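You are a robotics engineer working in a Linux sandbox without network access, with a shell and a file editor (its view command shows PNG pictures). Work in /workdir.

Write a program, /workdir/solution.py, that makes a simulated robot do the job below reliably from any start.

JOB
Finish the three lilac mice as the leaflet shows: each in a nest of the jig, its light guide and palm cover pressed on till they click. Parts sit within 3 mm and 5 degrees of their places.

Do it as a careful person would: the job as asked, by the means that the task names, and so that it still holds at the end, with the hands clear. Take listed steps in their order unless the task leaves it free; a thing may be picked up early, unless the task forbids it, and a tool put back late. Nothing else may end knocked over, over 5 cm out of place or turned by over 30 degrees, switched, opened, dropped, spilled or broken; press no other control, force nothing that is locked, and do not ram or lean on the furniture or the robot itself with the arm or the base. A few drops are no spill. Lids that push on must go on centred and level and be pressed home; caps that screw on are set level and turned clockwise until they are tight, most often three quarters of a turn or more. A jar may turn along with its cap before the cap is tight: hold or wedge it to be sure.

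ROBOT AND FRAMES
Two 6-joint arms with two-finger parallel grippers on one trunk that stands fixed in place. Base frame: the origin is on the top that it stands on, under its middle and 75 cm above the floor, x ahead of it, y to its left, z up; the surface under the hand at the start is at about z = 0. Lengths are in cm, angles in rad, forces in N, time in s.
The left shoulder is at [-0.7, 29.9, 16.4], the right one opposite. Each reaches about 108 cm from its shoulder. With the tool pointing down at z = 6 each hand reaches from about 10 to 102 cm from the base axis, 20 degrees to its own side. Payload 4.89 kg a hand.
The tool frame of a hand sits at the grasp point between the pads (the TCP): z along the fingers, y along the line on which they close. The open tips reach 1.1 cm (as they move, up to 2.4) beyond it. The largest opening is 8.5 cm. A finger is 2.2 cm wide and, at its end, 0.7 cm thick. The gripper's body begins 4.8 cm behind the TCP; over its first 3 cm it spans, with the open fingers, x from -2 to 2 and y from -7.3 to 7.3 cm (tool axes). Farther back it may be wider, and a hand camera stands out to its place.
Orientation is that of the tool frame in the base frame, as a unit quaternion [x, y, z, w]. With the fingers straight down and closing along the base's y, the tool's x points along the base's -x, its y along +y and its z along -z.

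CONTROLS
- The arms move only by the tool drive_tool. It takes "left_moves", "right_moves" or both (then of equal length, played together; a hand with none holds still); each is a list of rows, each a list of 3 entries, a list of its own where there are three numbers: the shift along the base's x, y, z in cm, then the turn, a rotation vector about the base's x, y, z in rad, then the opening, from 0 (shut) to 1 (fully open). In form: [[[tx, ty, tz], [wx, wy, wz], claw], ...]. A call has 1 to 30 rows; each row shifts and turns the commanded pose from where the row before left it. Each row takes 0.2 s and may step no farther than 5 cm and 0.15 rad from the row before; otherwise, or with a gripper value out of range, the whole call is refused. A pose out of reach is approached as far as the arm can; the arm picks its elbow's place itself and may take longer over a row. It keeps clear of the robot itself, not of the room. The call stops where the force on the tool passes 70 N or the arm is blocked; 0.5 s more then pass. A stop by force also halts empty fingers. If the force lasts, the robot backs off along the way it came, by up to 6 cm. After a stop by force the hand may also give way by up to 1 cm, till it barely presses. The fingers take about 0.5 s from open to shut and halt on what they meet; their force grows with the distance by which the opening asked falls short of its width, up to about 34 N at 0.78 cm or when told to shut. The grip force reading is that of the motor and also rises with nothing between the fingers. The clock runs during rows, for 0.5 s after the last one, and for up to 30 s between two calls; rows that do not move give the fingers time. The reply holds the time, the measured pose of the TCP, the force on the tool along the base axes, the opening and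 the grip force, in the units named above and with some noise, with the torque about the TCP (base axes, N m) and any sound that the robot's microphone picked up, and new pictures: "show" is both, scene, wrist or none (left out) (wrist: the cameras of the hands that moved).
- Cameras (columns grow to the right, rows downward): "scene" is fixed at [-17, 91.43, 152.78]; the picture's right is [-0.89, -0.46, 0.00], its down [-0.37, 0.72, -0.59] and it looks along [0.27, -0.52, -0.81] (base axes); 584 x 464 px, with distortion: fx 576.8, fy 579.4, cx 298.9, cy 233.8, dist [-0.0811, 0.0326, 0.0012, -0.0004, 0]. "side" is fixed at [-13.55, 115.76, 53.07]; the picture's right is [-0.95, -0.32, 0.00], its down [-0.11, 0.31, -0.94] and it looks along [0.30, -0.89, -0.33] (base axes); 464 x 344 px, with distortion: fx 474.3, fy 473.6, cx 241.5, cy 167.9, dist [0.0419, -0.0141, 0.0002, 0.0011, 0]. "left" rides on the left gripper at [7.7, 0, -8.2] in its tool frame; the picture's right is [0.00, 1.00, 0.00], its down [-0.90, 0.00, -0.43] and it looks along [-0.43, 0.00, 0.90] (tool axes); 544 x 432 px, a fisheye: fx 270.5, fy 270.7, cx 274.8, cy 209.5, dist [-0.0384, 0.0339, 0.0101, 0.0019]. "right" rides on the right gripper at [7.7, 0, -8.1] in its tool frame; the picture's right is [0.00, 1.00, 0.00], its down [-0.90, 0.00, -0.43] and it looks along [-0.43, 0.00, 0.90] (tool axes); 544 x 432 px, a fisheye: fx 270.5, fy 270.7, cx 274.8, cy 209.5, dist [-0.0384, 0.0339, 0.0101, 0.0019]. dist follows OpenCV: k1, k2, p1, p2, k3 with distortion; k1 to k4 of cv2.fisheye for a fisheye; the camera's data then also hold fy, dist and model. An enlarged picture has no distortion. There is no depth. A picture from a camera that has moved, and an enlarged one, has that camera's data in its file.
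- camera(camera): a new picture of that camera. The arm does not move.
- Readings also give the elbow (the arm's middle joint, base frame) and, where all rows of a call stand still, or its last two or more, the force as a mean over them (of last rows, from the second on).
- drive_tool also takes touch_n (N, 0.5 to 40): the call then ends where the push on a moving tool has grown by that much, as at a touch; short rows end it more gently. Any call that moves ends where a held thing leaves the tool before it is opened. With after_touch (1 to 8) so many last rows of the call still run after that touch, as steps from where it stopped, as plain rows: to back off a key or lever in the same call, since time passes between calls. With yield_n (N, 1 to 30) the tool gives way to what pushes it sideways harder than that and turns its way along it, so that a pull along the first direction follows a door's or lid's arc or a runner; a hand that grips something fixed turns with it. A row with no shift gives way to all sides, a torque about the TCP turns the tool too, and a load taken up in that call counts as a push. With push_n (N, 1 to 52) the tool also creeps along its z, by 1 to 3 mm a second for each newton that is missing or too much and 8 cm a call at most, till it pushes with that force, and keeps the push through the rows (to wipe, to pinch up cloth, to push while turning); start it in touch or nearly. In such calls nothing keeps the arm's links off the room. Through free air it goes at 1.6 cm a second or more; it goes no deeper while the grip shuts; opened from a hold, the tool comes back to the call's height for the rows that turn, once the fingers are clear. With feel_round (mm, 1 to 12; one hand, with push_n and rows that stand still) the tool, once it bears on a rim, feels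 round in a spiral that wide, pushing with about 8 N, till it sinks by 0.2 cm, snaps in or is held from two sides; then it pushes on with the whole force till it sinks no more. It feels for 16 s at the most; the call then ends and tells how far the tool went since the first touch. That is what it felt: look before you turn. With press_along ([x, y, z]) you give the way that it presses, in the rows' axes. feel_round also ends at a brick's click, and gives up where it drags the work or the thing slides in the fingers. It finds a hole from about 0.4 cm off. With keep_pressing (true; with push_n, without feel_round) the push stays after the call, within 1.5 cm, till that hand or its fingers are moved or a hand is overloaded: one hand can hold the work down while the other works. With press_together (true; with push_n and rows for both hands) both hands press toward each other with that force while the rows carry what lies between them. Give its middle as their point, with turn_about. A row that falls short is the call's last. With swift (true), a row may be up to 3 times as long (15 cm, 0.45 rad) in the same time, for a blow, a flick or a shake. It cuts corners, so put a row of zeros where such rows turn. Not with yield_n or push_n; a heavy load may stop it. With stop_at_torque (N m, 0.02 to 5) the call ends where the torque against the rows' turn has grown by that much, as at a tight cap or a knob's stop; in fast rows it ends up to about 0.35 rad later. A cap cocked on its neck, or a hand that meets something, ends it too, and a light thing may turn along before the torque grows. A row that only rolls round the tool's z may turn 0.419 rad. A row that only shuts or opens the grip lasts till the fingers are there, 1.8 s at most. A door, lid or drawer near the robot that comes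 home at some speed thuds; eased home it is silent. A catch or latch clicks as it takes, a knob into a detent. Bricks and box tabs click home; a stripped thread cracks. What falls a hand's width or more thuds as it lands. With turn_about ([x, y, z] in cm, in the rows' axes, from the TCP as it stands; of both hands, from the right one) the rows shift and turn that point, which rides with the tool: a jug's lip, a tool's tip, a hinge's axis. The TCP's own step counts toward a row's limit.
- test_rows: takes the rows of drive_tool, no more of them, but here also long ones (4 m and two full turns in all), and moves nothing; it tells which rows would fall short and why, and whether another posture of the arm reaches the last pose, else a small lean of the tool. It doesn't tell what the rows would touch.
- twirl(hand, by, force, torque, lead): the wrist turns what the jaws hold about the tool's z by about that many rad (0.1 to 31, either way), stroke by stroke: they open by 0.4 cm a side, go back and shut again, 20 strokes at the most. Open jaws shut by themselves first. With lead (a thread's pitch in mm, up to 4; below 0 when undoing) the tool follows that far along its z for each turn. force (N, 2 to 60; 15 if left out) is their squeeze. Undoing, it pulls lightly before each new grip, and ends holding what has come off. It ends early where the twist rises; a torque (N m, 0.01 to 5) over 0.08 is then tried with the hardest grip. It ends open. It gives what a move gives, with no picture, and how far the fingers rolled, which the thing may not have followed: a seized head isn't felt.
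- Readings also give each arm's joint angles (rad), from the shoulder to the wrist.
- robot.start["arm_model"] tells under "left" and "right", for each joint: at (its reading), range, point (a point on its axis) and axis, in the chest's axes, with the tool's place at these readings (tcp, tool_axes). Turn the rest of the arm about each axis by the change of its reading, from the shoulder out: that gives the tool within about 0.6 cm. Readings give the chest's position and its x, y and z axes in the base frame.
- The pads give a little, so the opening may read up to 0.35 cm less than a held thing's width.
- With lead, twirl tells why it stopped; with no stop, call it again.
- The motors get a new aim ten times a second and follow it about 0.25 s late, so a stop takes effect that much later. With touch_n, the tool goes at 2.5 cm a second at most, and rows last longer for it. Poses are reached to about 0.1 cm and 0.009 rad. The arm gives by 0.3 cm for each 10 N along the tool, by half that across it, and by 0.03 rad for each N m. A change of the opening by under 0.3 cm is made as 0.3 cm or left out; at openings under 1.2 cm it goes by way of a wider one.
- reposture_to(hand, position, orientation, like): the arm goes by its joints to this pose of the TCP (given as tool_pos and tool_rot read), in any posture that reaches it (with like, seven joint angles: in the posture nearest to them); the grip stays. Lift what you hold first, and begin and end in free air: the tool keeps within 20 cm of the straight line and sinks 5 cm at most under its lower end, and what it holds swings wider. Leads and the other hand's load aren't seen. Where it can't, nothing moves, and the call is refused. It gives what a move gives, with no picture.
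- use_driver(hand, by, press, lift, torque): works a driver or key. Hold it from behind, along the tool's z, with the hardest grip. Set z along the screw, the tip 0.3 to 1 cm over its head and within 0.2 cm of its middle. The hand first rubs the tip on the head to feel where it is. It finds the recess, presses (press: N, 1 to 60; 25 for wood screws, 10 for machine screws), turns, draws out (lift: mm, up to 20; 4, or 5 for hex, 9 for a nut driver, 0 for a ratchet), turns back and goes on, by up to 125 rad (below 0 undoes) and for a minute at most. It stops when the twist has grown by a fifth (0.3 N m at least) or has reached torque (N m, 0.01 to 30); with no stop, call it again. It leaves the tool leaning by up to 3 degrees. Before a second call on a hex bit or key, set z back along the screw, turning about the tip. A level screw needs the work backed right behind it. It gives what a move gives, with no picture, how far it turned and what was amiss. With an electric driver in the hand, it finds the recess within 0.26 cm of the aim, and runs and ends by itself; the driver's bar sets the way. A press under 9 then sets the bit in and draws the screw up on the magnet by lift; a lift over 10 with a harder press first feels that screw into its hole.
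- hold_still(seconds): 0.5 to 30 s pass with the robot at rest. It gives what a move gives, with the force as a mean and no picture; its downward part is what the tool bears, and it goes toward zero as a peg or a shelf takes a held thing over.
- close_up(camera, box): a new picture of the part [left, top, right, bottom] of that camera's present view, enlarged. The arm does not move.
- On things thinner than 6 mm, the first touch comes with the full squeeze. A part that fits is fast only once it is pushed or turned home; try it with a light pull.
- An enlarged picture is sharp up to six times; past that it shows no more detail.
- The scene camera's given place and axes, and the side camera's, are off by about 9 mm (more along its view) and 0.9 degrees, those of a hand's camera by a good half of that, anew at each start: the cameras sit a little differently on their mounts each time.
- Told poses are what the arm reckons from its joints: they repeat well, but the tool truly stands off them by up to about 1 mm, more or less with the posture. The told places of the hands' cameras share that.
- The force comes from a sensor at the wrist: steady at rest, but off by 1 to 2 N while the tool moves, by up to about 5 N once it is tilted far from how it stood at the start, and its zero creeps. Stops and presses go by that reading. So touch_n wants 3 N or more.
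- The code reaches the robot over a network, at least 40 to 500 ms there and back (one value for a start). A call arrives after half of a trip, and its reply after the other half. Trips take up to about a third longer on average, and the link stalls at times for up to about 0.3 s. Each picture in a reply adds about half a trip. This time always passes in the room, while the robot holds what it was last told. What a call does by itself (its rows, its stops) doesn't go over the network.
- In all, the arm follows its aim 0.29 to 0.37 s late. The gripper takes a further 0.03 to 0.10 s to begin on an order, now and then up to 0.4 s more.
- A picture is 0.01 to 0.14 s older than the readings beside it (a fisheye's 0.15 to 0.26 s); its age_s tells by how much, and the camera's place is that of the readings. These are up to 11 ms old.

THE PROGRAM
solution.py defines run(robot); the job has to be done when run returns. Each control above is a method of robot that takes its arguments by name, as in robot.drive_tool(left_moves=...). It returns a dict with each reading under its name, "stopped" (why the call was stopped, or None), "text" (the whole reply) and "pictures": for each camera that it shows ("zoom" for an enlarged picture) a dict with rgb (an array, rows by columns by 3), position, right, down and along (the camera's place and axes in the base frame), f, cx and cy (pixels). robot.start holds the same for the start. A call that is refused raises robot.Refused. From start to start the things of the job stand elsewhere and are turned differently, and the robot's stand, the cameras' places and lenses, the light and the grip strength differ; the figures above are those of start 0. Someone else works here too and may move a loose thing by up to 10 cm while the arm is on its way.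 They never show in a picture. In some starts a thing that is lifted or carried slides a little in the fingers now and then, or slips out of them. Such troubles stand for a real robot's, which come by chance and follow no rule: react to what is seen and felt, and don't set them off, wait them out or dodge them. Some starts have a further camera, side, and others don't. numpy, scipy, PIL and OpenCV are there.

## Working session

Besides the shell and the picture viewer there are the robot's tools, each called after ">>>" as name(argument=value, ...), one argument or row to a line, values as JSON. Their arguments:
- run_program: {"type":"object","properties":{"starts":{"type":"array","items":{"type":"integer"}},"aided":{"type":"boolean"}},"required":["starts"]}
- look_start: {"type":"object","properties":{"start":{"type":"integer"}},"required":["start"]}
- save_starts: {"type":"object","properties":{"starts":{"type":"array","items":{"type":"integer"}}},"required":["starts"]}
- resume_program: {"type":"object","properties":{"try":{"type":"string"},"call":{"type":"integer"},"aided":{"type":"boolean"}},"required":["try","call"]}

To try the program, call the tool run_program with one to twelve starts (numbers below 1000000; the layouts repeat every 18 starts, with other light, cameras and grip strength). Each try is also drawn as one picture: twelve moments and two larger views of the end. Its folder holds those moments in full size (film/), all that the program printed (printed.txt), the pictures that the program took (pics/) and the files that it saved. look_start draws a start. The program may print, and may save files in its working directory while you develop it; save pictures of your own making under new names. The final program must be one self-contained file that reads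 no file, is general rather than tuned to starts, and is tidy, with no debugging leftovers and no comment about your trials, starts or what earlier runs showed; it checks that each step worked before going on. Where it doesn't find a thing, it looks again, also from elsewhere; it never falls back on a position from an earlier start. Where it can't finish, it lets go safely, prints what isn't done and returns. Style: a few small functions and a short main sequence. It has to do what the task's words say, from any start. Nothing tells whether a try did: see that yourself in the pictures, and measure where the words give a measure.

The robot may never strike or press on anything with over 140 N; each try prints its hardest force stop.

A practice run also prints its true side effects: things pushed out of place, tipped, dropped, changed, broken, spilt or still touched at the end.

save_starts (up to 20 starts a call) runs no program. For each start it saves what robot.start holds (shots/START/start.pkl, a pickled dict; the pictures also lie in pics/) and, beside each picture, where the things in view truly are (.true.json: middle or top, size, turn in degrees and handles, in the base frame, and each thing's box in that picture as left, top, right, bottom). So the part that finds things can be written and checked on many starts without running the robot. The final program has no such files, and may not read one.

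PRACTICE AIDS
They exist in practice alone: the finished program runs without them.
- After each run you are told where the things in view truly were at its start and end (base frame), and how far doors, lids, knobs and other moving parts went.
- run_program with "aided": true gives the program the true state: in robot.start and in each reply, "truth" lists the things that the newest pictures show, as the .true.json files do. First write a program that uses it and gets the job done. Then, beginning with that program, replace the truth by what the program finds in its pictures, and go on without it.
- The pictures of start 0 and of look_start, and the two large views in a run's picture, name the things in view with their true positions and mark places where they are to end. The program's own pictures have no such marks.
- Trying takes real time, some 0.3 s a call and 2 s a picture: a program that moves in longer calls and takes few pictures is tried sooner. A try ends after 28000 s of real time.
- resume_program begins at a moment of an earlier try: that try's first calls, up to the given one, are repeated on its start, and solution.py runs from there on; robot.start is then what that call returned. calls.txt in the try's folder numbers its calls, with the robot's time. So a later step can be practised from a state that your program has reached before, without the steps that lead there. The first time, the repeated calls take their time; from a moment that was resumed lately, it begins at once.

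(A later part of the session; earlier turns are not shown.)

View /workdir/v/a.png

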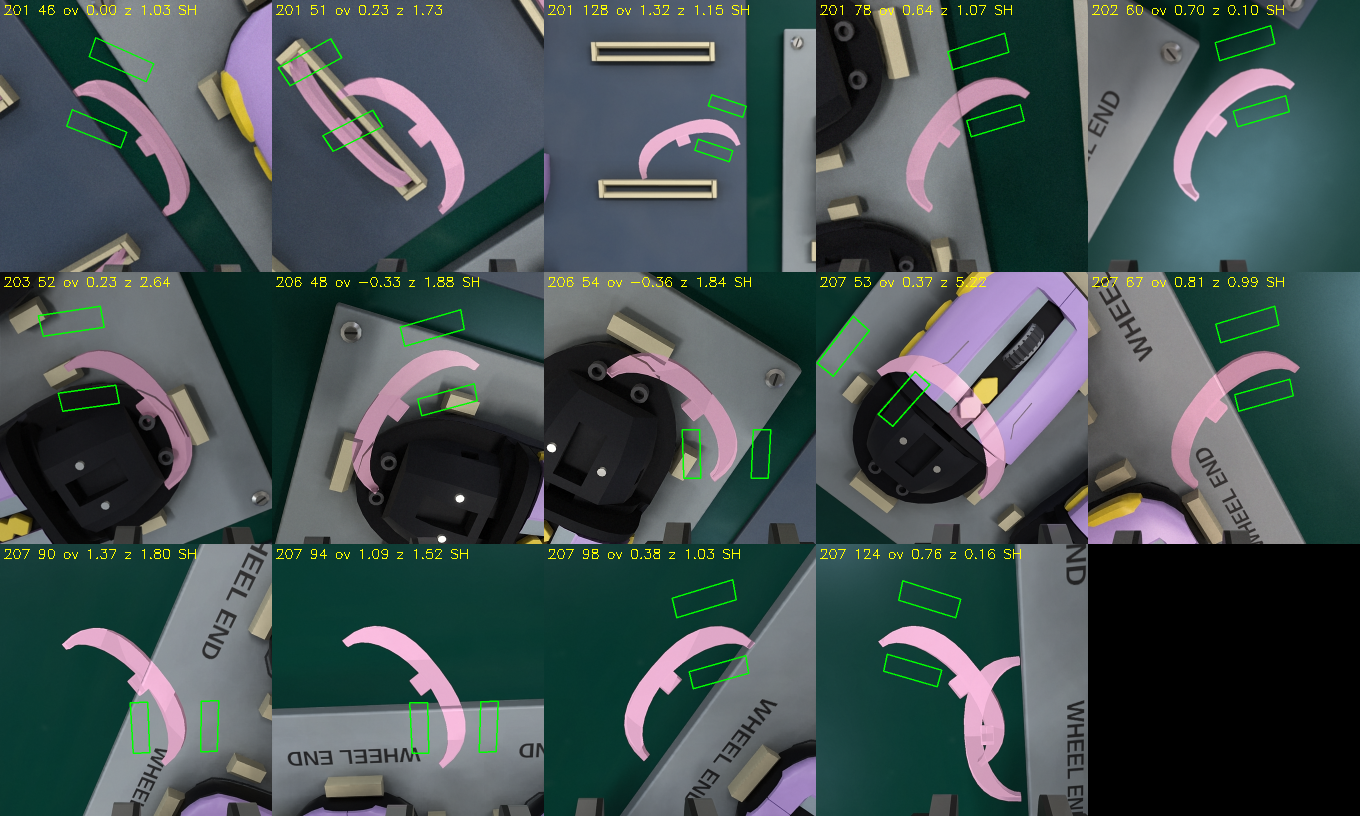

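```bash
cd /workdir && wc -l core.py arm.py steps.py inject.py devrun.py && cat core.py
```

```text
  345 core.py
  150 arm.py
  427 steps.py
   35 inject.py
   56 devrun.py
 1013 total
"""Put three mice into the jig, then press a light guide and a palm cover onto each.

Lengths are in cm and angles in degrees. A pose is a 4x4 matrix in the base frame.
A mouse's frame lies on its foot, with x towards its rear; its parts' frames are parallel to it.
A hand's frame lies at the TCP, with z away from the fingertips and the camera on the -x side.
"""
from contextlib import suppress
from types import SimpleNamespace

import cv2
import numpy as np
from numpy.linalg import inv, norm
from scipy.ndimage import gaussian_filter1d
from scipy.spatial.transform import Rotation


# ---------------------------------------------------------------- poses

def rigid(position, rotation):
    pose = np.eye(4)
    pose[:3, :3], pose[:3, 3] = rotation.as_matrix(), position
    return pose


def frame(x=0, y=0, z=0, yaw=0, pitch=0, roll=0):
    return rigid([x, y, z], Rotation.from_euler("ZYX", [yaw, pitch, roll], degrees=True))


def numbers(pose):
    return np.r_[pose[:3, 3], Rotation.from_matrix(pose[:3, :3]).as_euler("ZYX", degrees=True)]


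def place(pose, points):
    return np.asarray(points, float) @ pose[:3, :3].T + pose[:3, 3]


def turned(pose, yaw):
    """A pose turned on the spot, about the vertical."""
    return rigid(pose[:3, 3], Rotation.from_matrix((frame(yaw=yaw) @ pose)[:3, :3]))


def near(pose, other, distance, angle=180):
    gap = inv(other) @ pose
    return norm(gap[:3, 3]) < distance and np.degrees(Rotation.from_matrix(gap[:3, :3]).magnitude()) <= angle


# ---------------------------------------------------------------- what the things look like

def trace(points, step=0.25):
    """Cut a line into short segments. Seen from above, the stronger side of an edge is on its left."""
    points = np.asarray(points, float)
    cuts = [np.linspace(a, b, 1 + max(1, round(norm((b - a) / step)))) for a, b in zip(points, points[1:])]
    return np.concatenate([np.stack([cut[:-1], cut[1:]], 1) for cut in cuts])


def mirrored(*lines):
    segments = np.concatenate([trace(line) for line in lines])
    return np.concatenate([segments, segments[:, ::-1] * [1, -1, 1]])


def arch(x, half_width, top, bottom, power=0.8):
    angle = np.linspace(0, np.pi, 25)
    across, up = np.sign(np.cos(angle)) * np.abs(np.cos(angle)) ** power, np.abs(np.sin(angle)) ** power
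    return np.c_[np.full(25, x), half_width * across, bottom + (top - bottom) * up]


def outline(view, pose, cloud, step=0.2):
    """The silhouette of a convex shell, without the chords that span its openings."""
    corners = cloud[cv2.convexHull(np.float32(view.project(place(pose, cloud))), clockwise=True, returnPoints=False)[:, 0]]
    return np.concatenate([trace(pair, step) for pair in zip(corners, np.roll(corners, -1, 0)) if norm(pair[0] - pair[1]) < 1.6])


def patch(xs, ys, z):
    return np.array([(x, y, z) for x in xs for y in ys], float)


def block(x0, x1, y0, y1, z):
    return patch(np.linspace(x0, x1, 2 + int((x1 - x0) / .3)), np.linspace(y0, y1, 2 + int((y1 - y0) / .3)), z)


NEST_YS = (-10, 0, 10)
JIG_MARKS = np.concatenate([trace(np.array([(-4, -.39, 0), (-1.6, -.39, 0), (-1.6, .39, 0), (-4, .39, 0), (-4, -.39, 0)])[::-1]
                                  + (0, y, 0)) for y in NEST_YS])
STRIP_XS = [-5.3, -4.5, -3.5, -2.5, -1.5, -0.5, 0.1]
MOUSE_LIGHT = mirrored(
    np.c_[STRIP_XS, [.46, .49, .52, .53, .54, .52, .49], [2.27, 2.54, 2.86, 3.12, 3.37, 3.61, 3.71]],
    np.c_[np.full(6, .27), [.6, 1.25, 2, 2.5, 2.85, 3.05], [3.75, 3.82, 3.74, 3.58, 3.40, 3.20]],
    [(2.645 + .178 * np.cos(a), .946 + .178 * np.sin(a), 3.09) for a in np.linspace(0, 2 * np.pi, 9)])
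MOUSE_TINT = mirrored(
    np.c_[STRIP_XS, [1.07, 1.12, 1.16, 1.19, 1.19, 1.17, 1.16], [2.34, 2.61, 2.91, 3.18, 3.43, 3.65, 3.77]],
    [(-5.385, .35, 2.28), (-5.385, 1.05, 2.28)])
COVER_SHELL = np.concatenate([arch(*section) for section in [
    (-2.46, 3.28, 1.55, -.83), (-1.5, 3.30, 1.53, -.97), (-.5, 3.24, 1.33, -1.13), (.4, 2.94, .93, -1.27),
    (1.2, 2.48, .42, -1.39), (1.8, 1.88, -.15, -1.48), (2.2, 1.28, -.68, -1.54), (2.46, .5, -1.21, -1.55)]])
COVER_RIM = trace(arch(-2.46, 3.13, 1.40, -.83)[5:-5])
COVER_LOGO = mirrored([(-.33, -.29, 1.28), (-.73, -.02, 1.40)])
GUIDE_BAND = np.concatenate([arch(x, 3.25, 1.15, -1.15) for x in (-.2, .2)])
GUIDE_UNDERSIDE = mirrored(arch(0, 2.97, .41, -1.15, 1)[:12])
MOUSE_TOP = np.concatenate([np.minimum(COVER_SHELL + (3.88, 0, 2.43), (9, 9, 1.2))] + [
    arch(x, np.interp(x, [-6.3, -5, 1.3, 1.4, 4.7, 5.5], [1.5, 3.2, 3.3, 2.4, 2, 1]),
         np.interp(x, [-6.3, -5.3, 0, 1.3, 1.4, 3.5, 5.5], [1.9, 2.8, 4.3, 4.3, 3.1, 3.1, 1.6]), 1.2, .5)
    for x in np.arange(-6.3, 5.5, .3)])
NEST_TOP = np.concatenate([MOUSE_TOP + (.65, 0, 0), block(-6.5, -5.5, -1.2, 1.2, .8), block(6.7, 7.7, -1.2, 1.2, .8),
                           block(-4.5, -3.2, -3.9, 3.9, .8), block(3.1, 4.4, -4.1, 4.1, .8)])
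FIXTURES = np.concatenate([block(-9.5, 9.5, -16, 16, 0), block(-12.3, 12.3, -39.4, -18.3, -.6)]
                          + [block(x - .6, x + .6, -27.5, -20.1, .7) for x in (-8.2, 0, 8.2)]
                          + [NEST_TOP + (0, y, 0) for y in NEST_YS])


def jig_edges(view, pose):
    return [("light", JIG_MARKS)]


def mouse_edges(view, pose):
    return [("light", MOUSE_LIGHT), ("tint", MOUSE_TINT)]


def guide_edges(view, pose):
    eye, (starts, ends) = place(inv(pose), view.pose[:3, 3]), GUIDE_UNDERSIDE.swapaxes(0, 1)
    side = 1 if eye[0] > 0 else -1
    rim = np.where(np.cross(ends - starts, eye - starts)[:, 0] > 0, -.2, .2)
    underside = GUIDE_UNDERSIDE[:, ::-side] + rim[:, None, None] * [side, 0, 0]
    return [("tint", outline(view, pose, GUIDE_BAND, (.04, .3, .3)))] + [("tint", underside)] * int(abs(eye[0]) > 0.2)


def shell_edges(view, pose):
    return [("tint", outline(view, pose, COVER_SHELL))]


def cover_edges(view, pose):
    seen_from_front = place(inv(pose), view.pose[:3, 3])[0] < -4
    return shell_edges(view, pose) + [("light", COVER_LOGO)] + [("tint", COVER_RIM)] * int(seen_from_front)


# ---------------------------------------------------------------- pictures

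def project(lens, camera, points):
    x, y, z = np.moveaxis(place(inv(camera), points), -1, 0)
    if lens.get("model") == "fisheye":
        angle = np.arctan2(np.hypot(x, y), z)
        gain = angle * np.polyval([*lens["dist"][::-1], 1], angle ** 2) / (np.hypot(x, y) + 1e-9)
    else:
        gain = 1 / np.maximum(z, 1e-3)
    return np.stack([lens["cx"] + lens["f"] * gain * x, lens["cy"] + lens.get("fy", lens["f"]) * gain * y], -1)


def camera_axes(picture):
    return Rotation.from_matrix(np.transpose([picture[key] for key in ("right", "down", "along")]))


class View:
    def __init__(self, picture, pose, balance):
        self.lens, self.pose = picture, pose
        self.rgb = cv2.GaussianBlur(np.float32(picture["rgb"] * balance), (0, 0), 0.8)
        red, green, blue = cv2.split(self.rgb)
        self.planes = {"light": (red + green + blue) / 3, "tint": (red + blue) / 2 - green}

    def project(self, points, shift=np.eye(4)):
        return project(self.lens, self.pose @ shift, points)


def sample(image, pixels):
    return cv2.remap(image, np.float32(pixels), None, cv2.INTER_LINEAR, borderValue=(np.nan,) * 4)


def find_edges(view, shift, plane, segments, reach):
    """For each segment: the pixel of the best edge across it, and its normal in cm a pixel (NaN if there is none)."""
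    ends = view.project(segments, shift)
    middle, along = ends.mean(1), ends[:, 1] - ends[:, 0]
    normal = along[:, ::-1] * [1, -1] / (norm(along, axis=1, keepdims=True) + 1e-9)
    scale = view.lens["f"] / norm(segments.mean(1) - view.pose[:3, 3], axis=1)
    half = int(reach * np.median(scale)) + 2
    steps = np.arange(-half - 5, half + 6)
    profile = sample(view.planes[plane], middle[:, None] + steps[:, None] * normal[:, None])
    slope = np.nan_to_num(gaussian_filter1d(profile, 1.2, order=1))[:, 5:-5]
    peak = 1 + np.argmax(slope[:, 1:-1] * (1 - 0.5 * (steps[6:-6] / half) ** 2), axis=1)
    before, top, after = np.take_along_axis(slope, peak[:, None] + [-1, 0, 1], 1).T
    offset = peak - half + np.clip((after - before) / np.maximum(2 * (2 * top - before - after), 1e-6), -1, 1)
    scale[top < max(1.0, 0.25 * np.median(top))] = np.nan
    return middle + offset[:, None] * normal, normal / scale[:, None]


def fit(views, edges, pose, slack, start=(), reach=0.8):
    """Shift a pose (six slacks), and the camera's mount (six more), till the model's edges lie on the pictures' edges."""
    slack, state = (np.r_[values, np.zeros(12 - len(values))] for values in (slack, start))

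    def unpack(state):
        return pose @ frame(*(state * slack)[:6]), frame(*(state * slack)[6:])

    def errors(state):
        now, shift = unpack(state)
        return np.concatenate([((view.project(place(now, points), shift) - pixels) * normals).sum(1)
                               for view, points, pixels, normals in matches])

    free = np.flatnonzero(slack)
    for reach in np.geomspace(reach, 0.1, 7):
        now, shift = unpack(state)
        matches = [(view, segments.mean(1), *find_edges(view, shift, plane, place(now, segments), reach))
                   for view in views for plane, segments in edges(view, now)]
        error = errors(state)
        jacobian = np.nan_to_num([errors(state + 1e-3 * np.eye(12)[i]) - error for i in free]) * 1e3
        error, step = np.nan_to_num(error), np.zeros(len(free))
        for _ in range(4):
            weighted = jacobian / (0.07 ** 2 * (1 + ((error + step @ jacobian) / (0.3 * reach)) ** 2) ** 2)
            step = -np.linalg.solve(weighted @ jacobian.T + np.eye(len(free)), weighted @ error + state[free])
        state[free] += step
    now, shift = unpack(state)
    tolerance = max(0.04, 0.8 * norm(now[:3, 3] - views[0].pose[:3, 3]) / views[0].lens["f"])
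    return SimpleNamespace(pose=now, shift=shift, state=state, match=np.mean(np.abs(errors(state)) < tolerance))


def best_fit(view, edges, pose, slack):
    """Fit from scattered starting points, till one of them matches well."""
    best = fit([view], edges, pose, slack)
    for start in np.random.default_rng(0).uniform(-2, 2, (30, 6)):
        if best.match > 0.82:
            break
        other = fit([view], edges, pose, slack, start)
        if other.match > best.match + 0.05:
            best = other
    return best


CELL = 0.25


def colour_map(view, colour, grid, z):
    """Which cells of the level plane at a height show a colour."""
    red, green, blue = cv2.split(sample(view.rgb, view.project(np.dstack([grid, np.full(grid.shape[:2], z)]))))
    light, tint = (red + green + blue) / 3, (red + blue) / 2 - green
    rosy = (tint > 0.08 * light + 4) & (red > green)
    return {"lilac": rosy & (blue > 1.04 * red),
            "pink": cv2.dilate(np.uint8(rosy & (blue < 1.1 * red)), np.ones((2, 2))) > 0,
            "black": (light < 80) & (green < 1.3 * red + 8),
            "grey": (light > 70) & (np.abs(tint) < 0.07 * light) & (red < 1.05 * blue) & (blue < 1.4 * red),
            "mark": light < 0.72 * cv2.morphologyEx(np.nan_to_num(light), cv2.MORPH_CLOSE, np.ones((7, 7)))}[colour]


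def search(view, kind, centre, span):
    """The spots of the bench, round a point, at which a kind's coloured patches show."""
    grid = np.stack(np.meshgrid(*[np.arange(c - span, c + span, CELL) for c in centre[:2]], indexing="ij"), -1)
    maps = [colour_map(view, colour, grid, points[0, 2]) == shows for colour, shows, points in kind.patches]
    cells, found = np.argwhere(maps[0]), []
    for yaw in kind.yaws:
        offsets = [np.int32(np.round(place(frame(yaw=yaw), points)[:, :2] / CELL)) for _, _, points in kind.patches]
        at, score = cells - offsets[0][0], np.ones(len(cells))
        for layer, offset in zip(maps, offsets):
            index = np.clip(at[:, None] + offset, 0, len(grid) - 1)
            share = layer[index[..., 0], index[..., 1]].mean(1)
            at, score = at[share > 0.5], (score * share)[share > 0.5]
        found.append(np.c_[score, grid[0, 0] + at * CELL, np.full(len(at), yaw)][score > kind.score])
    found, poses = np.concatenate(found), []
    while len(found):
        best = found[found[:, 0].argmax()]
        around = norm(found[:, 1:3] - best[1:3], axis=1) < 4
        ties = found[around & (found[:, 0] > 0.97 * best[0]) & (np.abs(found[:, 3] - best[3]) < 25)].mean(0)
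        poses.append(frame(*ties[1:3], 0, ties[3]))
        found = found[~around]
    return poses


# ---------------------------------------------------------------- the kinds of things

def grip_at(x, z, tilt, reach, yaw):
    """The hand's pose that puts the middle of the fingertips at a point of a thing's middle plane."""
    return frame(x, 0, z, 0, tilt) @ frame(0, 0, reach, yaw)


def mouse_grips(yaw, *tilts):
    return [grip_at(max(1.3, 1.8 - 1.7 * lean), 0.95 + 0.45 * abs(lean), tilt, 1.75, yaw)
            for tilt, lean in zip(tilts, np.sin(np.radians(tilts)))]


def leaning(grips, angle):
    """The same grips with the hand leaning to either side, and a little higher."""
    return [frame(z=1.2, roll=roll) @ frame(z=-1) @ grip for grip in grips for roll in (angle, -angle)]


def band_spots(y, z, slope, *twists):
    """Places on both halves of a guide's band, with x along the band."""
    return [frame(0, y * side, z, 0, 90) @ frame(yaw=(90 - slope) * side + twist) for side in (1, -1) for twist in twists]


def all_round(pitch):
    return [frame(pitch=-pitch) @ frame(yaw=yaw, pitch=pitch) for yaw in range(40, 360, 40)]


def cover_grips(*tilts):
    return [frame(pitch=9) @ grip_at(-1.2, -1.15 + 1.1 * abs(lean), tilt, 1.85, yaw)
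            for tilt, lean in zip(tilts, np.sin(np.radians(tilts))) for yaw in (0, 180)]


JIG = SimpleNamespace(
    name="jig", edges=jig_edges, rest=frame(z=1), radius=15, yaws=range(-20, 21, 2), score=0.6, nudges=[],
    patches=[("mark", True, patch([-2.8, -3.6, -2], NEST_YS, 1)), ("grey", True, patch([0, 3, 5], NEST_YS, 1)),
             ("grey", True, patch([-8.5, 8.5], range(-14, 15, 4), 1)), ("grey", False, patch([-11, 11], range(-14, 15, 4), 1))],
    lying=([1, 1, 1, 4, 0, 0], 0.4))
MOUSE = SimpleNamespace(
    name="mouse", edges=mouse_edges, rest=frame(), radius=8, yaws=range(0, 360, 8), score=0.4, nudges=[],
    patches=[("lilac", True, patch([-2, -.5, -1.2, -3, -4, -4.8], [-2.1, 2.1], 3)),
             ("black", True, patch([1.2, 2, 3, 4], [-1.8, 0, 1.8], 2.6)),
             ("lilac", False, patch([-4.5, -3.5, -2.5, -1.5, -.5], [-.5, .5], 3.1)),
             ("lilac", False, np.r_[patch([-5, -3, -1], [-4.2, 4.2], 2.3), patch([-7.3], [-2, 0, 2], 2.3)])],
    lying=([.6, .6, .5, 8, 5, 5], 0.58), in_hand=([.6, .3, .6, 3, 12, 5], 0.55), hovers=(5.5, 2.4),
    grips=[mouse_grips(0, 0, 10, -10), mouse_grips(0, 20, -20)],
    steep=[mouse_grips(180, 0, -20, 20, -30, -35) + mouse_grips(0, 30, 40),
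           leaning(mouse_grips(0, 0, 20, -20) + mouse_grips(180, 0, -20, 20), 10)],
    open=8.5, shut=0, width=(6.2, 6.9), supply=(5, 30), seat=frame(.65), play=(.4, 4))
GUIDE = SimpleNamespace(
    name="light guide", edges=guide_edges, rest=frame(z=1.6), radius=5, yaws=range(-90, 90, 6), score=0.7, nudges=[],
    patches=[("pink", True, patch([0], [0, -.8, .8, -1.6, 1.6, -2.2, 2.2], 2.3)),
             ("pink", False, np.r_[patch([-1.8, 1.8], [-2, 0, 2], 2.3), patch([0], [-4.2, 4.2], 2.3)]),
             ("lilac", False, patch([-1, 1], [-2, 0, 2], 2.3))],
    lying=([.5, 1.3, .3, 8, 1, 1], 0.6), in_hand=([.05, .6, .15, 1, 1, 4], 0.42), hovers=(2.4,),
    grips=[[grip_at(0, .72, 0, 2.4, yaw) for yaw in (90, -90)]], steep=[],
    open=1.6, shut=0, width=(.15, .6), supply=(8, -24), seat=frame(1.07, 0, 2.77), play=(.4, 10), button=(1.3, 0, 4.05))
FALLEN = SimpleNamespace(
    name="fallen light guide", edges=guide_edges, rest=frame(z=1.5, pitch=-90), radius=5, yaws=range(0, 360, 8), score=0.7,
    nudges=[frame(0, 0, 0, yaw, pitch) for yaw in (-30, 0, 30) for pitch in range(0, 360, 36)],
    patches=[("pink", True, np.r_[patch([-.7], [0, -.8, .8], 1.5), patch([-.5], [-1.6, 1.6], 1.5),
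                                  patch([-.1], [-2.3, 2.3], 1.5), patch([.4], [-2.8, 2.8], 1.5)]),
             ("pink", False, patch([.9, 1.6], [-1.3, 0, 1.3], 1.5)),
             ("pink", False, np.r_[patch([-2], [-2, 0, 2], 1.5), patch([-1], [-3.6, 3.6], 1.5)])],
    lying=([2, 1, 1, 15, 15, 8], 0.65), in_hand=([.3, .4, .4, 6, 6, 5], 0.55),
    shoulders=band_spots(2.4, .1, 37, 0),
    spots=[spot for at in [(.6, .6, 5), (1.5, .55, 15), (2.4, .1, 37), (3, -.6, 62), (3.2, -1.4, 80)]
           for spot in band_spots(*at, -20, 0, 20, 160, 180, 200)],
    open=2.1, shut=0, width=(.15, 1.7))
COVER = SimpleNamespace(
    name="palm cover", edges=cover_edges, rest=frame(z=1.6, pitch=-9), radius=5, yaws=range(0, 360, 15), score=0.7,
    nudges=all_round(-9),
    patches=[("lilac", True, patch([0, -1.6, -.8, .8, 1.5], [0, -.6, .6], 2.2)),
             ("lilac", True, patch([-1.8, -.8, .2], [-2.4, 2.4], 1.8)),
             ("lilac", False, np.r_[patch([-3.4], [-2, 0, 2], 1.6), patch([-1.5, .5], [-4.1, 4.1], 1.6),
                                    patch([2.6], [-2.7, 2.7], 1.6), patch([3.4], [0], 1.6)])],
    lying=([.6, .6, .5, 10, 5, 5], 0.7), in_hand=([.5, .1, .5, 2, 12, 2], 0.5), hovers=(2.4,),
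    grips=[cover_grips(0), cover_grips(10)], steep=[cover_grips(20, -15, 30, -30, 40)],
    open=7.5, shut=5.75, width=(5.6, 6.8), supply=(8, -33), seat=frame(3.88, 0, 2.43), play=(.4, 4), button=(3.5, 0, 3.95))
UPTURNED = SimpleNamespace(
    name="upturned palm cover", edges=shell_edges, rest=frame(z=1.2, pitch=156), radius=5, nudges=all_round(156), yaws=[],
    lying=([.6, .6, .6, 8, 6, 6], 0.75), hovers=(),
    grips=[[grip_at(-.9, -.1, tilt, 1.85, yaw) for tilt in tilts for yaw in (0, 180)] for tilts in ([-156], [-136, -176, -121, 169])],
    front=grip_at(-.5, -.9, -88, 1.85, 0), open=7.5, shut=5.75, width=(5.6, 6.8))
GUIDE.dropped, COVER.dropped, MOUSE.dropped = [FALLEN], [UPTURNED], []
CLEARING = frame(11, 14, 0, -90)
```

```bash
cd /workdir && cat arm.py && cat inject.py devrun.py
```

```text
# ---------------------------------------------------------------- an arm

class Trouble(Exception):
    """A step did not work."""


class OutOfReach(Trouble):
    """Neither arm can take a thing in the way that was asked."""


LANE_X, CARRY_Z, HIGH_Z = 32, 10.5, 38
WRIST_LENGTH, WRIST_OFFSET = 27, 13.3
STILL = [0, 0, 0]


class Arm:
    def __init__(self, robot, side):
        self.robot, self.side, self.sign = robot, side, 1 if side == "left" else -1
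        self.base = np.add(robot.start["chest position"], robot.start["arm_model"][side]["point"][0])[:2]
        self.clicked = False
        self.read(robot.start)
        self.lens = robot.start["pictures"][side]
        self.eye = inv(self.pose) @ rigid(self.pose[:3, 3], camera_axes(self.lens))
        self.mount = inv(self.pose @ self.eye) @ rigid(self.lens["position"], camera_axes(self.lens))
        self.balance, self.claw, self.parked = np.ones(3), 1.0, False
        self.jig = self.put_back_at = None

    def read(self, reply):
        tool = rigid(reply[self.side + "_tool_pos"], Rotation.from_quat(reply[self.side + "_tool_rot"]))
        self.pose = tool @ frame(pitch=180)
        self.force, self.width, self.squeeze = (np.array(reply[self.side + key]) for key in ("_ft_force", "_width", "_grasp_force"))
        self.clicked |= "snap" in reply.get("text", "")
        return reply

    def heading(self, at):
        """The yaw at which the last joint is in the middle of its range."""
        x, y = place(frame(*at), [0, 0, WRIST_LENGTH])[:2] - self.base
        return np.degrees(np.arctan2(y, x) + self.sign * np.arcsin(min(1, WRIST_OFFSET / np.hypot(x, y))))

    def unwound(self, pose):
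        at = numbers(pose)
        at[3] -= 360 * round((at[3] - self.heading(at)) / 360)
        return at

    def route(self, start, goal):
        """Way points that keep long moves, and their turning, in the free lane between the robot and the leaflet."""
        start, goal = self.unwound(start), self.unwound(goal)
        if norm(goal[:2] - start[:2]) < 12 and abs(goal[3] - start[3]) < 45:
            return [goal]
        stops = [np.r_[x, at[1], max(at[2], CARRY_Z), at[3:]]
                 for at, x in ((start, start[0]), (start, LANE_X), (goal, LANE_X), (goal, goal[0]))]
        for at in stops[1:3]:
            at[3] = np.clip(at[3], self.heading(at) - 165, self.heading(at) + 165)
        return stops + [goal]

    def rows(self, stops, shift=3.5, turn=7.5):
        track = [self.unwound(self.pose)]
        for stop in stops:
            gap = np.abs(stop - track[-1])
            count = int(np.ceil(max(norm(gap[:3]) / shift, gap[3:].sum() / turn, 1)))
            track += list(np.linspace(track[-1], stop, count + 1)[1:])
        poses = [frame(*at) for at in track]
        return [[(b - a)[:3, 3].tolist(), Rotation.from_matrix(b[:3, :3] @ a[:3, :3].T).as_rotvec().tolist(), self.claw]
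                for a, b in zip(poses, poses[1:])]

    def reaches(self, *goals):
        stops = [stop for a, b in zip((self.pose,) + goals, goals) for stop in self.route(a, b)]
        for turn in (45, 90):
            rows = self.rows(stops, 100, turn)
            if len(rows) <= 30:
                break
        try:
            return "fall short" not in self.robot.test_rows(**{self.side + "_moves": rows})["text"]
        except self.robot.Refused:
            return False

    def drive(self, rows, **options):
        rows = rows + [[STILL, STILL, self.claw]] * 3
        for first in range(0, len(rows), 30):
            reply = self.read(self.robot.drive_tool(**{self.side + "_moves": rows[first:first + 30]}, **options))
            if reply["stopped"]:
                break
        return reply

    def follow(self, stops):
        reply = self.drive(self.rows(stops))
        if reply["stopped"] or not near(self.pose, frame(*stops[-1]), 1, 5):
            raise Trouble(f"the {self.side} arm did not arrive: {reply['stopped'] or 'out of reach'}")

    def move(self, goal):
        self.follow(self.route(self.pose, goal))

    def settle(self, goal):
        for _ in range(3):
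            self.move(goal)
            if near(self.pose, goal, 0.035):
                break

    def shift(self, by):
        return self.drive([[list(by), STILL, self.claw]])

    def touches(self, goal, force, step=0.3):
        """Go slowly to a pose; tell whether something was in the way."""
        return bool(self.drive(self.rows([self.unwound(goal)], step), touch_n=force)["stopped"])

    def grip(self, opening):
        self.claw = min(1.0, opening / 8.5)
        for _ in range(3):
            if not self.shift(STILL)["stopped"]:
                break

    def holds(self, kind):
        return self.squeeze > 1.5 and kind.width[0] < self.width < kind.width[1]

    def rise(self, height):
        at = self.unwound(self.pose)
        at[2] = max(at[2], height)
        self.follow([at])

    def swing(self, angles):
        return [np.r_[self.base + 40 * np.array([np.cos(a), self.sign * np.sin(a)]), HIGH_Z, self.sign * np.degrees(a) / 2, 0, 0]
                for a in np.radians(angles)]

    def park(self):
        """Swing the arm round to its own side, where the other one has the whole table."""
        if not self.parked:
            self.rise(HIGH_Z)
            self.move(frame(*self.swing([0])[0]))
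            self.follow(self.swing([40, 80, 120]))
            self.parked = True

    def unpark(self):
        if self.parked:
            self.follow(self.swing([80, 40, 0]))
            self.parked = False

    def look(self, centre=None, radius=None):
        """The whole picture of the hand's camera, or a close-up of what lies round a point."""
        if centre is None:
            picture = self.robot.camera(camera=self.side)["pictures"][self.side]
        else:
            camera = self.pose @ self.eye @ self.mount
            pixel = project(self.lens, camera, centre)
            half = max(46, self.lens["f"] * np.arctan2(radius, norm(centre - camera[:3, 3])))
            size = np.array(self.lens["rgb"].shape[1::-1]) - 1
            box = np.r_[np.clip(pixel - half, 0, size - 92), np.clip(pixel + half, 92, size)]
            picture = self.robot.close_up(camera=self.side, box=[int(edge) for edge in box])["pictures"]["zoom"]
        return View(picture, rigid(self.pose[:3, 3], camera_axes(picture)) @ self.mount, self.balance)
"""dev: whole job with drops put in at random rows of the carries"""
import devrun, main as M, numpy as np
P={'mouse':.25,'light guide':.6,'palm cover':.5,'fallen light guide':0}
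def f(R,P=P):
    rng=np.random.default_rng(int(abs(R.start['left_tool_pos'][0]*1000+R.start['right_tool_pos'][1]*77)))
    st=dict(left=None,n=0,arm=None); hold0,drive0=M.take_hold,M.Arm.drive
    def hold(arm,kind,*a,**k):
        st['left']=None; r=hold0(arm,kind,*a,**k)
        if st['n']<1 and rng.random()<P[kind.name]: st.update(left=int(rng.integers(2,24 if kind is not M.MOUSE else 32)),arm=arm,kind=kind)
        return r
    def drive(arm,rows,**o):
        if st['left'] is not None and arm is st['arm']:
            if arm.put_back_at is None or len(rows)==1 and arm.pose[2,3]<8.5: st['left']=None
            elif st['left']>=len(rows): st['left']-=len(rows)
            else:
                k=st['left']; st['left']=None; st['n']+=1; c=min(1,(float(arm.width)+1.2)/8.5)
                rr=rows[max(0,k-27):k]+[[a,b,c] for a,b,_ in rows[k:k+2]]
                if k>27: drive0(arm,rows[:k-27])
                arm.read(arm.robot.drive_tool(**{arm.side+'_moves':rr+[[M.STILL,M.STILL,c]]}))
                reply=dict(drive0(arm,[])); reply['stopped']='INJECTED '+st['kind'].name
                return reply
        return drive0(arm,rows,**o)
    M.take_hold,M.Arm.drive=hold,drive
    b=M.Bench(R); b.set_up(); fails=0
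    for kind in (M.MOUSE,M.GUIDE,M.COVER):
        for y in M.NEST_YS:
            st['n']=0; devrun.save(R,b); R.note('ITEM',kind.name,y)
            try: M.install(b,kind,y)
            except M.Trouble as t:
                M.print('FAILED',kind.name,y); fails+=1
                if kind is M.MOUSE or fails>1: return
    b.clear_up(); b.arm.rise(38)
def run(robot):
    pr=None
    devrun.run(robot,f)
"""dev wrapper: logs every measurement against the truth"""
import numpy as np, traceback, pickle, time
import main
from spy import Spy
np.set_printoptions(suppress=True,linewidth=200,precision=2)
KEY={'fallen light guide':'guide','mouse':'lilac mouse','light guide':'guide','palm cover':'cover'}
def wrap(robot):
    R=Spy(robot); st={}
    look0,fit0,meas0,cal0=main.Arm.look,main.best_fit,main.measure,main.calibrate
    def look(a,*x,**k):
        v=look0(a,*x,**k); R.pics[-1].update(pose=v.pose.copy(),balance=a.balance,hand=a.pose.copy()); return v
    def fit(*a,**k):
        st['f']=fit0(*a,**k); st.setdefault('all',[]).append(st['f']); return st['f']
    def cal(arm,jig):
        cal0(arm,jig); R.note('CAL',arm.side,main.numbers(jig),main.numbers(arm.jig),arm.balance)
    def measure(arm,kind,guess,*a,**k):
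        p=None
        try:
            p=meas0(arm,kind,guess,*a,**k); return p
        finally:
            b=st['f']; n=main.numbers(b.pose)
            R.pics[-1].update(kind=kind.name,guess=guess,fit=b.pose,match=b.match,tag=traceback.extract_stack()[-2].name)
            s=f"M {R.pics[-1]['tag']} {arm.side[0]} {kind.name[-5:]} #{len(R.pics)-1} m={b.match:.2f} {'' if p is not None else 'NONE'} at {n[:4]} d {main.numbers(np.linalg.inv(guess)@b.pose)}"
            T=[t for t in (R.truth or []) if KEY.get(kind.name,'?') in t['name'] and 'size' in t]
            if T:
                c=main.place(b.pose,[0,0,1.9 if kind.name=='mouse' else 0]); t=min(T,key=lambda t:np.linalg.norm(c-t['centre']))
                s+=f" err {c-t['centre']} {(n[3]-t['yaw']-90+180)%360-180:.1f} tilt {t['tilt']}"
            R.note(s)
    rec0=main.recognise
    def recognise(arm,kinds,spot):
        p=None; st['all']=[]
        try:
            p=rec0(arm,kinds,spot); return p
        finally:
            k,b=max(zip(kinds,st['all']),key=lambda kb:kb[1].match) if p is None else (p[0],st['all'][kinds.index(p[0])] if len(kinds)<2 else st['all'][int(p[0] is not kinds[0])])
            R.pics[-1].update(kind=k.name,guess=spot,fit=b.pose,match=b.match,tag='recognise')
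            T=[t for t in (R.truth or []) if KEY.get(k.name,'?') in t['name'] and 'size' in t]; c=b.pose[:3,3]
            t=min(T,key=lambda t:np.linalg.norm(c-t['centre'])) if T else None
            R.note(f"R {arm.side[0]} {k.name[:6]} #{len(R.pics)-1} m={np.array([x.match for x in st['all']])} {'' if p is not None else 'NONE'} at {main.numbers(b.pose)}",*((t['centre'],t['tilt']) if t else ()))
    main.recognise=recognise
    def pr(*a): R.note('PRINT',*a); print(R.n,' '.join(map(str,a)).replace('Trying again: ','').replace('the ','').replace('light ','').replace(' where it was expected',' there').replace('arm did not arrive','')[:52])
    main.Arm.look,main.best_fit,main.measure,main.calibrate,main.print=look,fit,measure,cal,pr
    return R
def run(robot,f=None):
    R=wrap(robot); t=time.time()
    try: (f or main.run)(R)
    except Exception: s=traceback.format_exc(); R.note(s); print(s[-120:])
    finally: R.dump(); print('calls',R.n,'pics',len(R.pics),'t',R.last['time'],'real',round(time.time()-t))

def save(R,b,name=None):
    rs=b.arm.robot; b.arm.robot=b.spare.robot=None
    pickle.dump(b,open(name or f'bench{R.n}.pkl','wb')); b.arm.robot=b.spare.robot=rs; R.note('SAVED')
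def restore(R,path):
    b=pickle.load(open(path,'rb'))
    for a in (b.arm,b.spare): a.robot=R; a.read(R.start)
    return b
```

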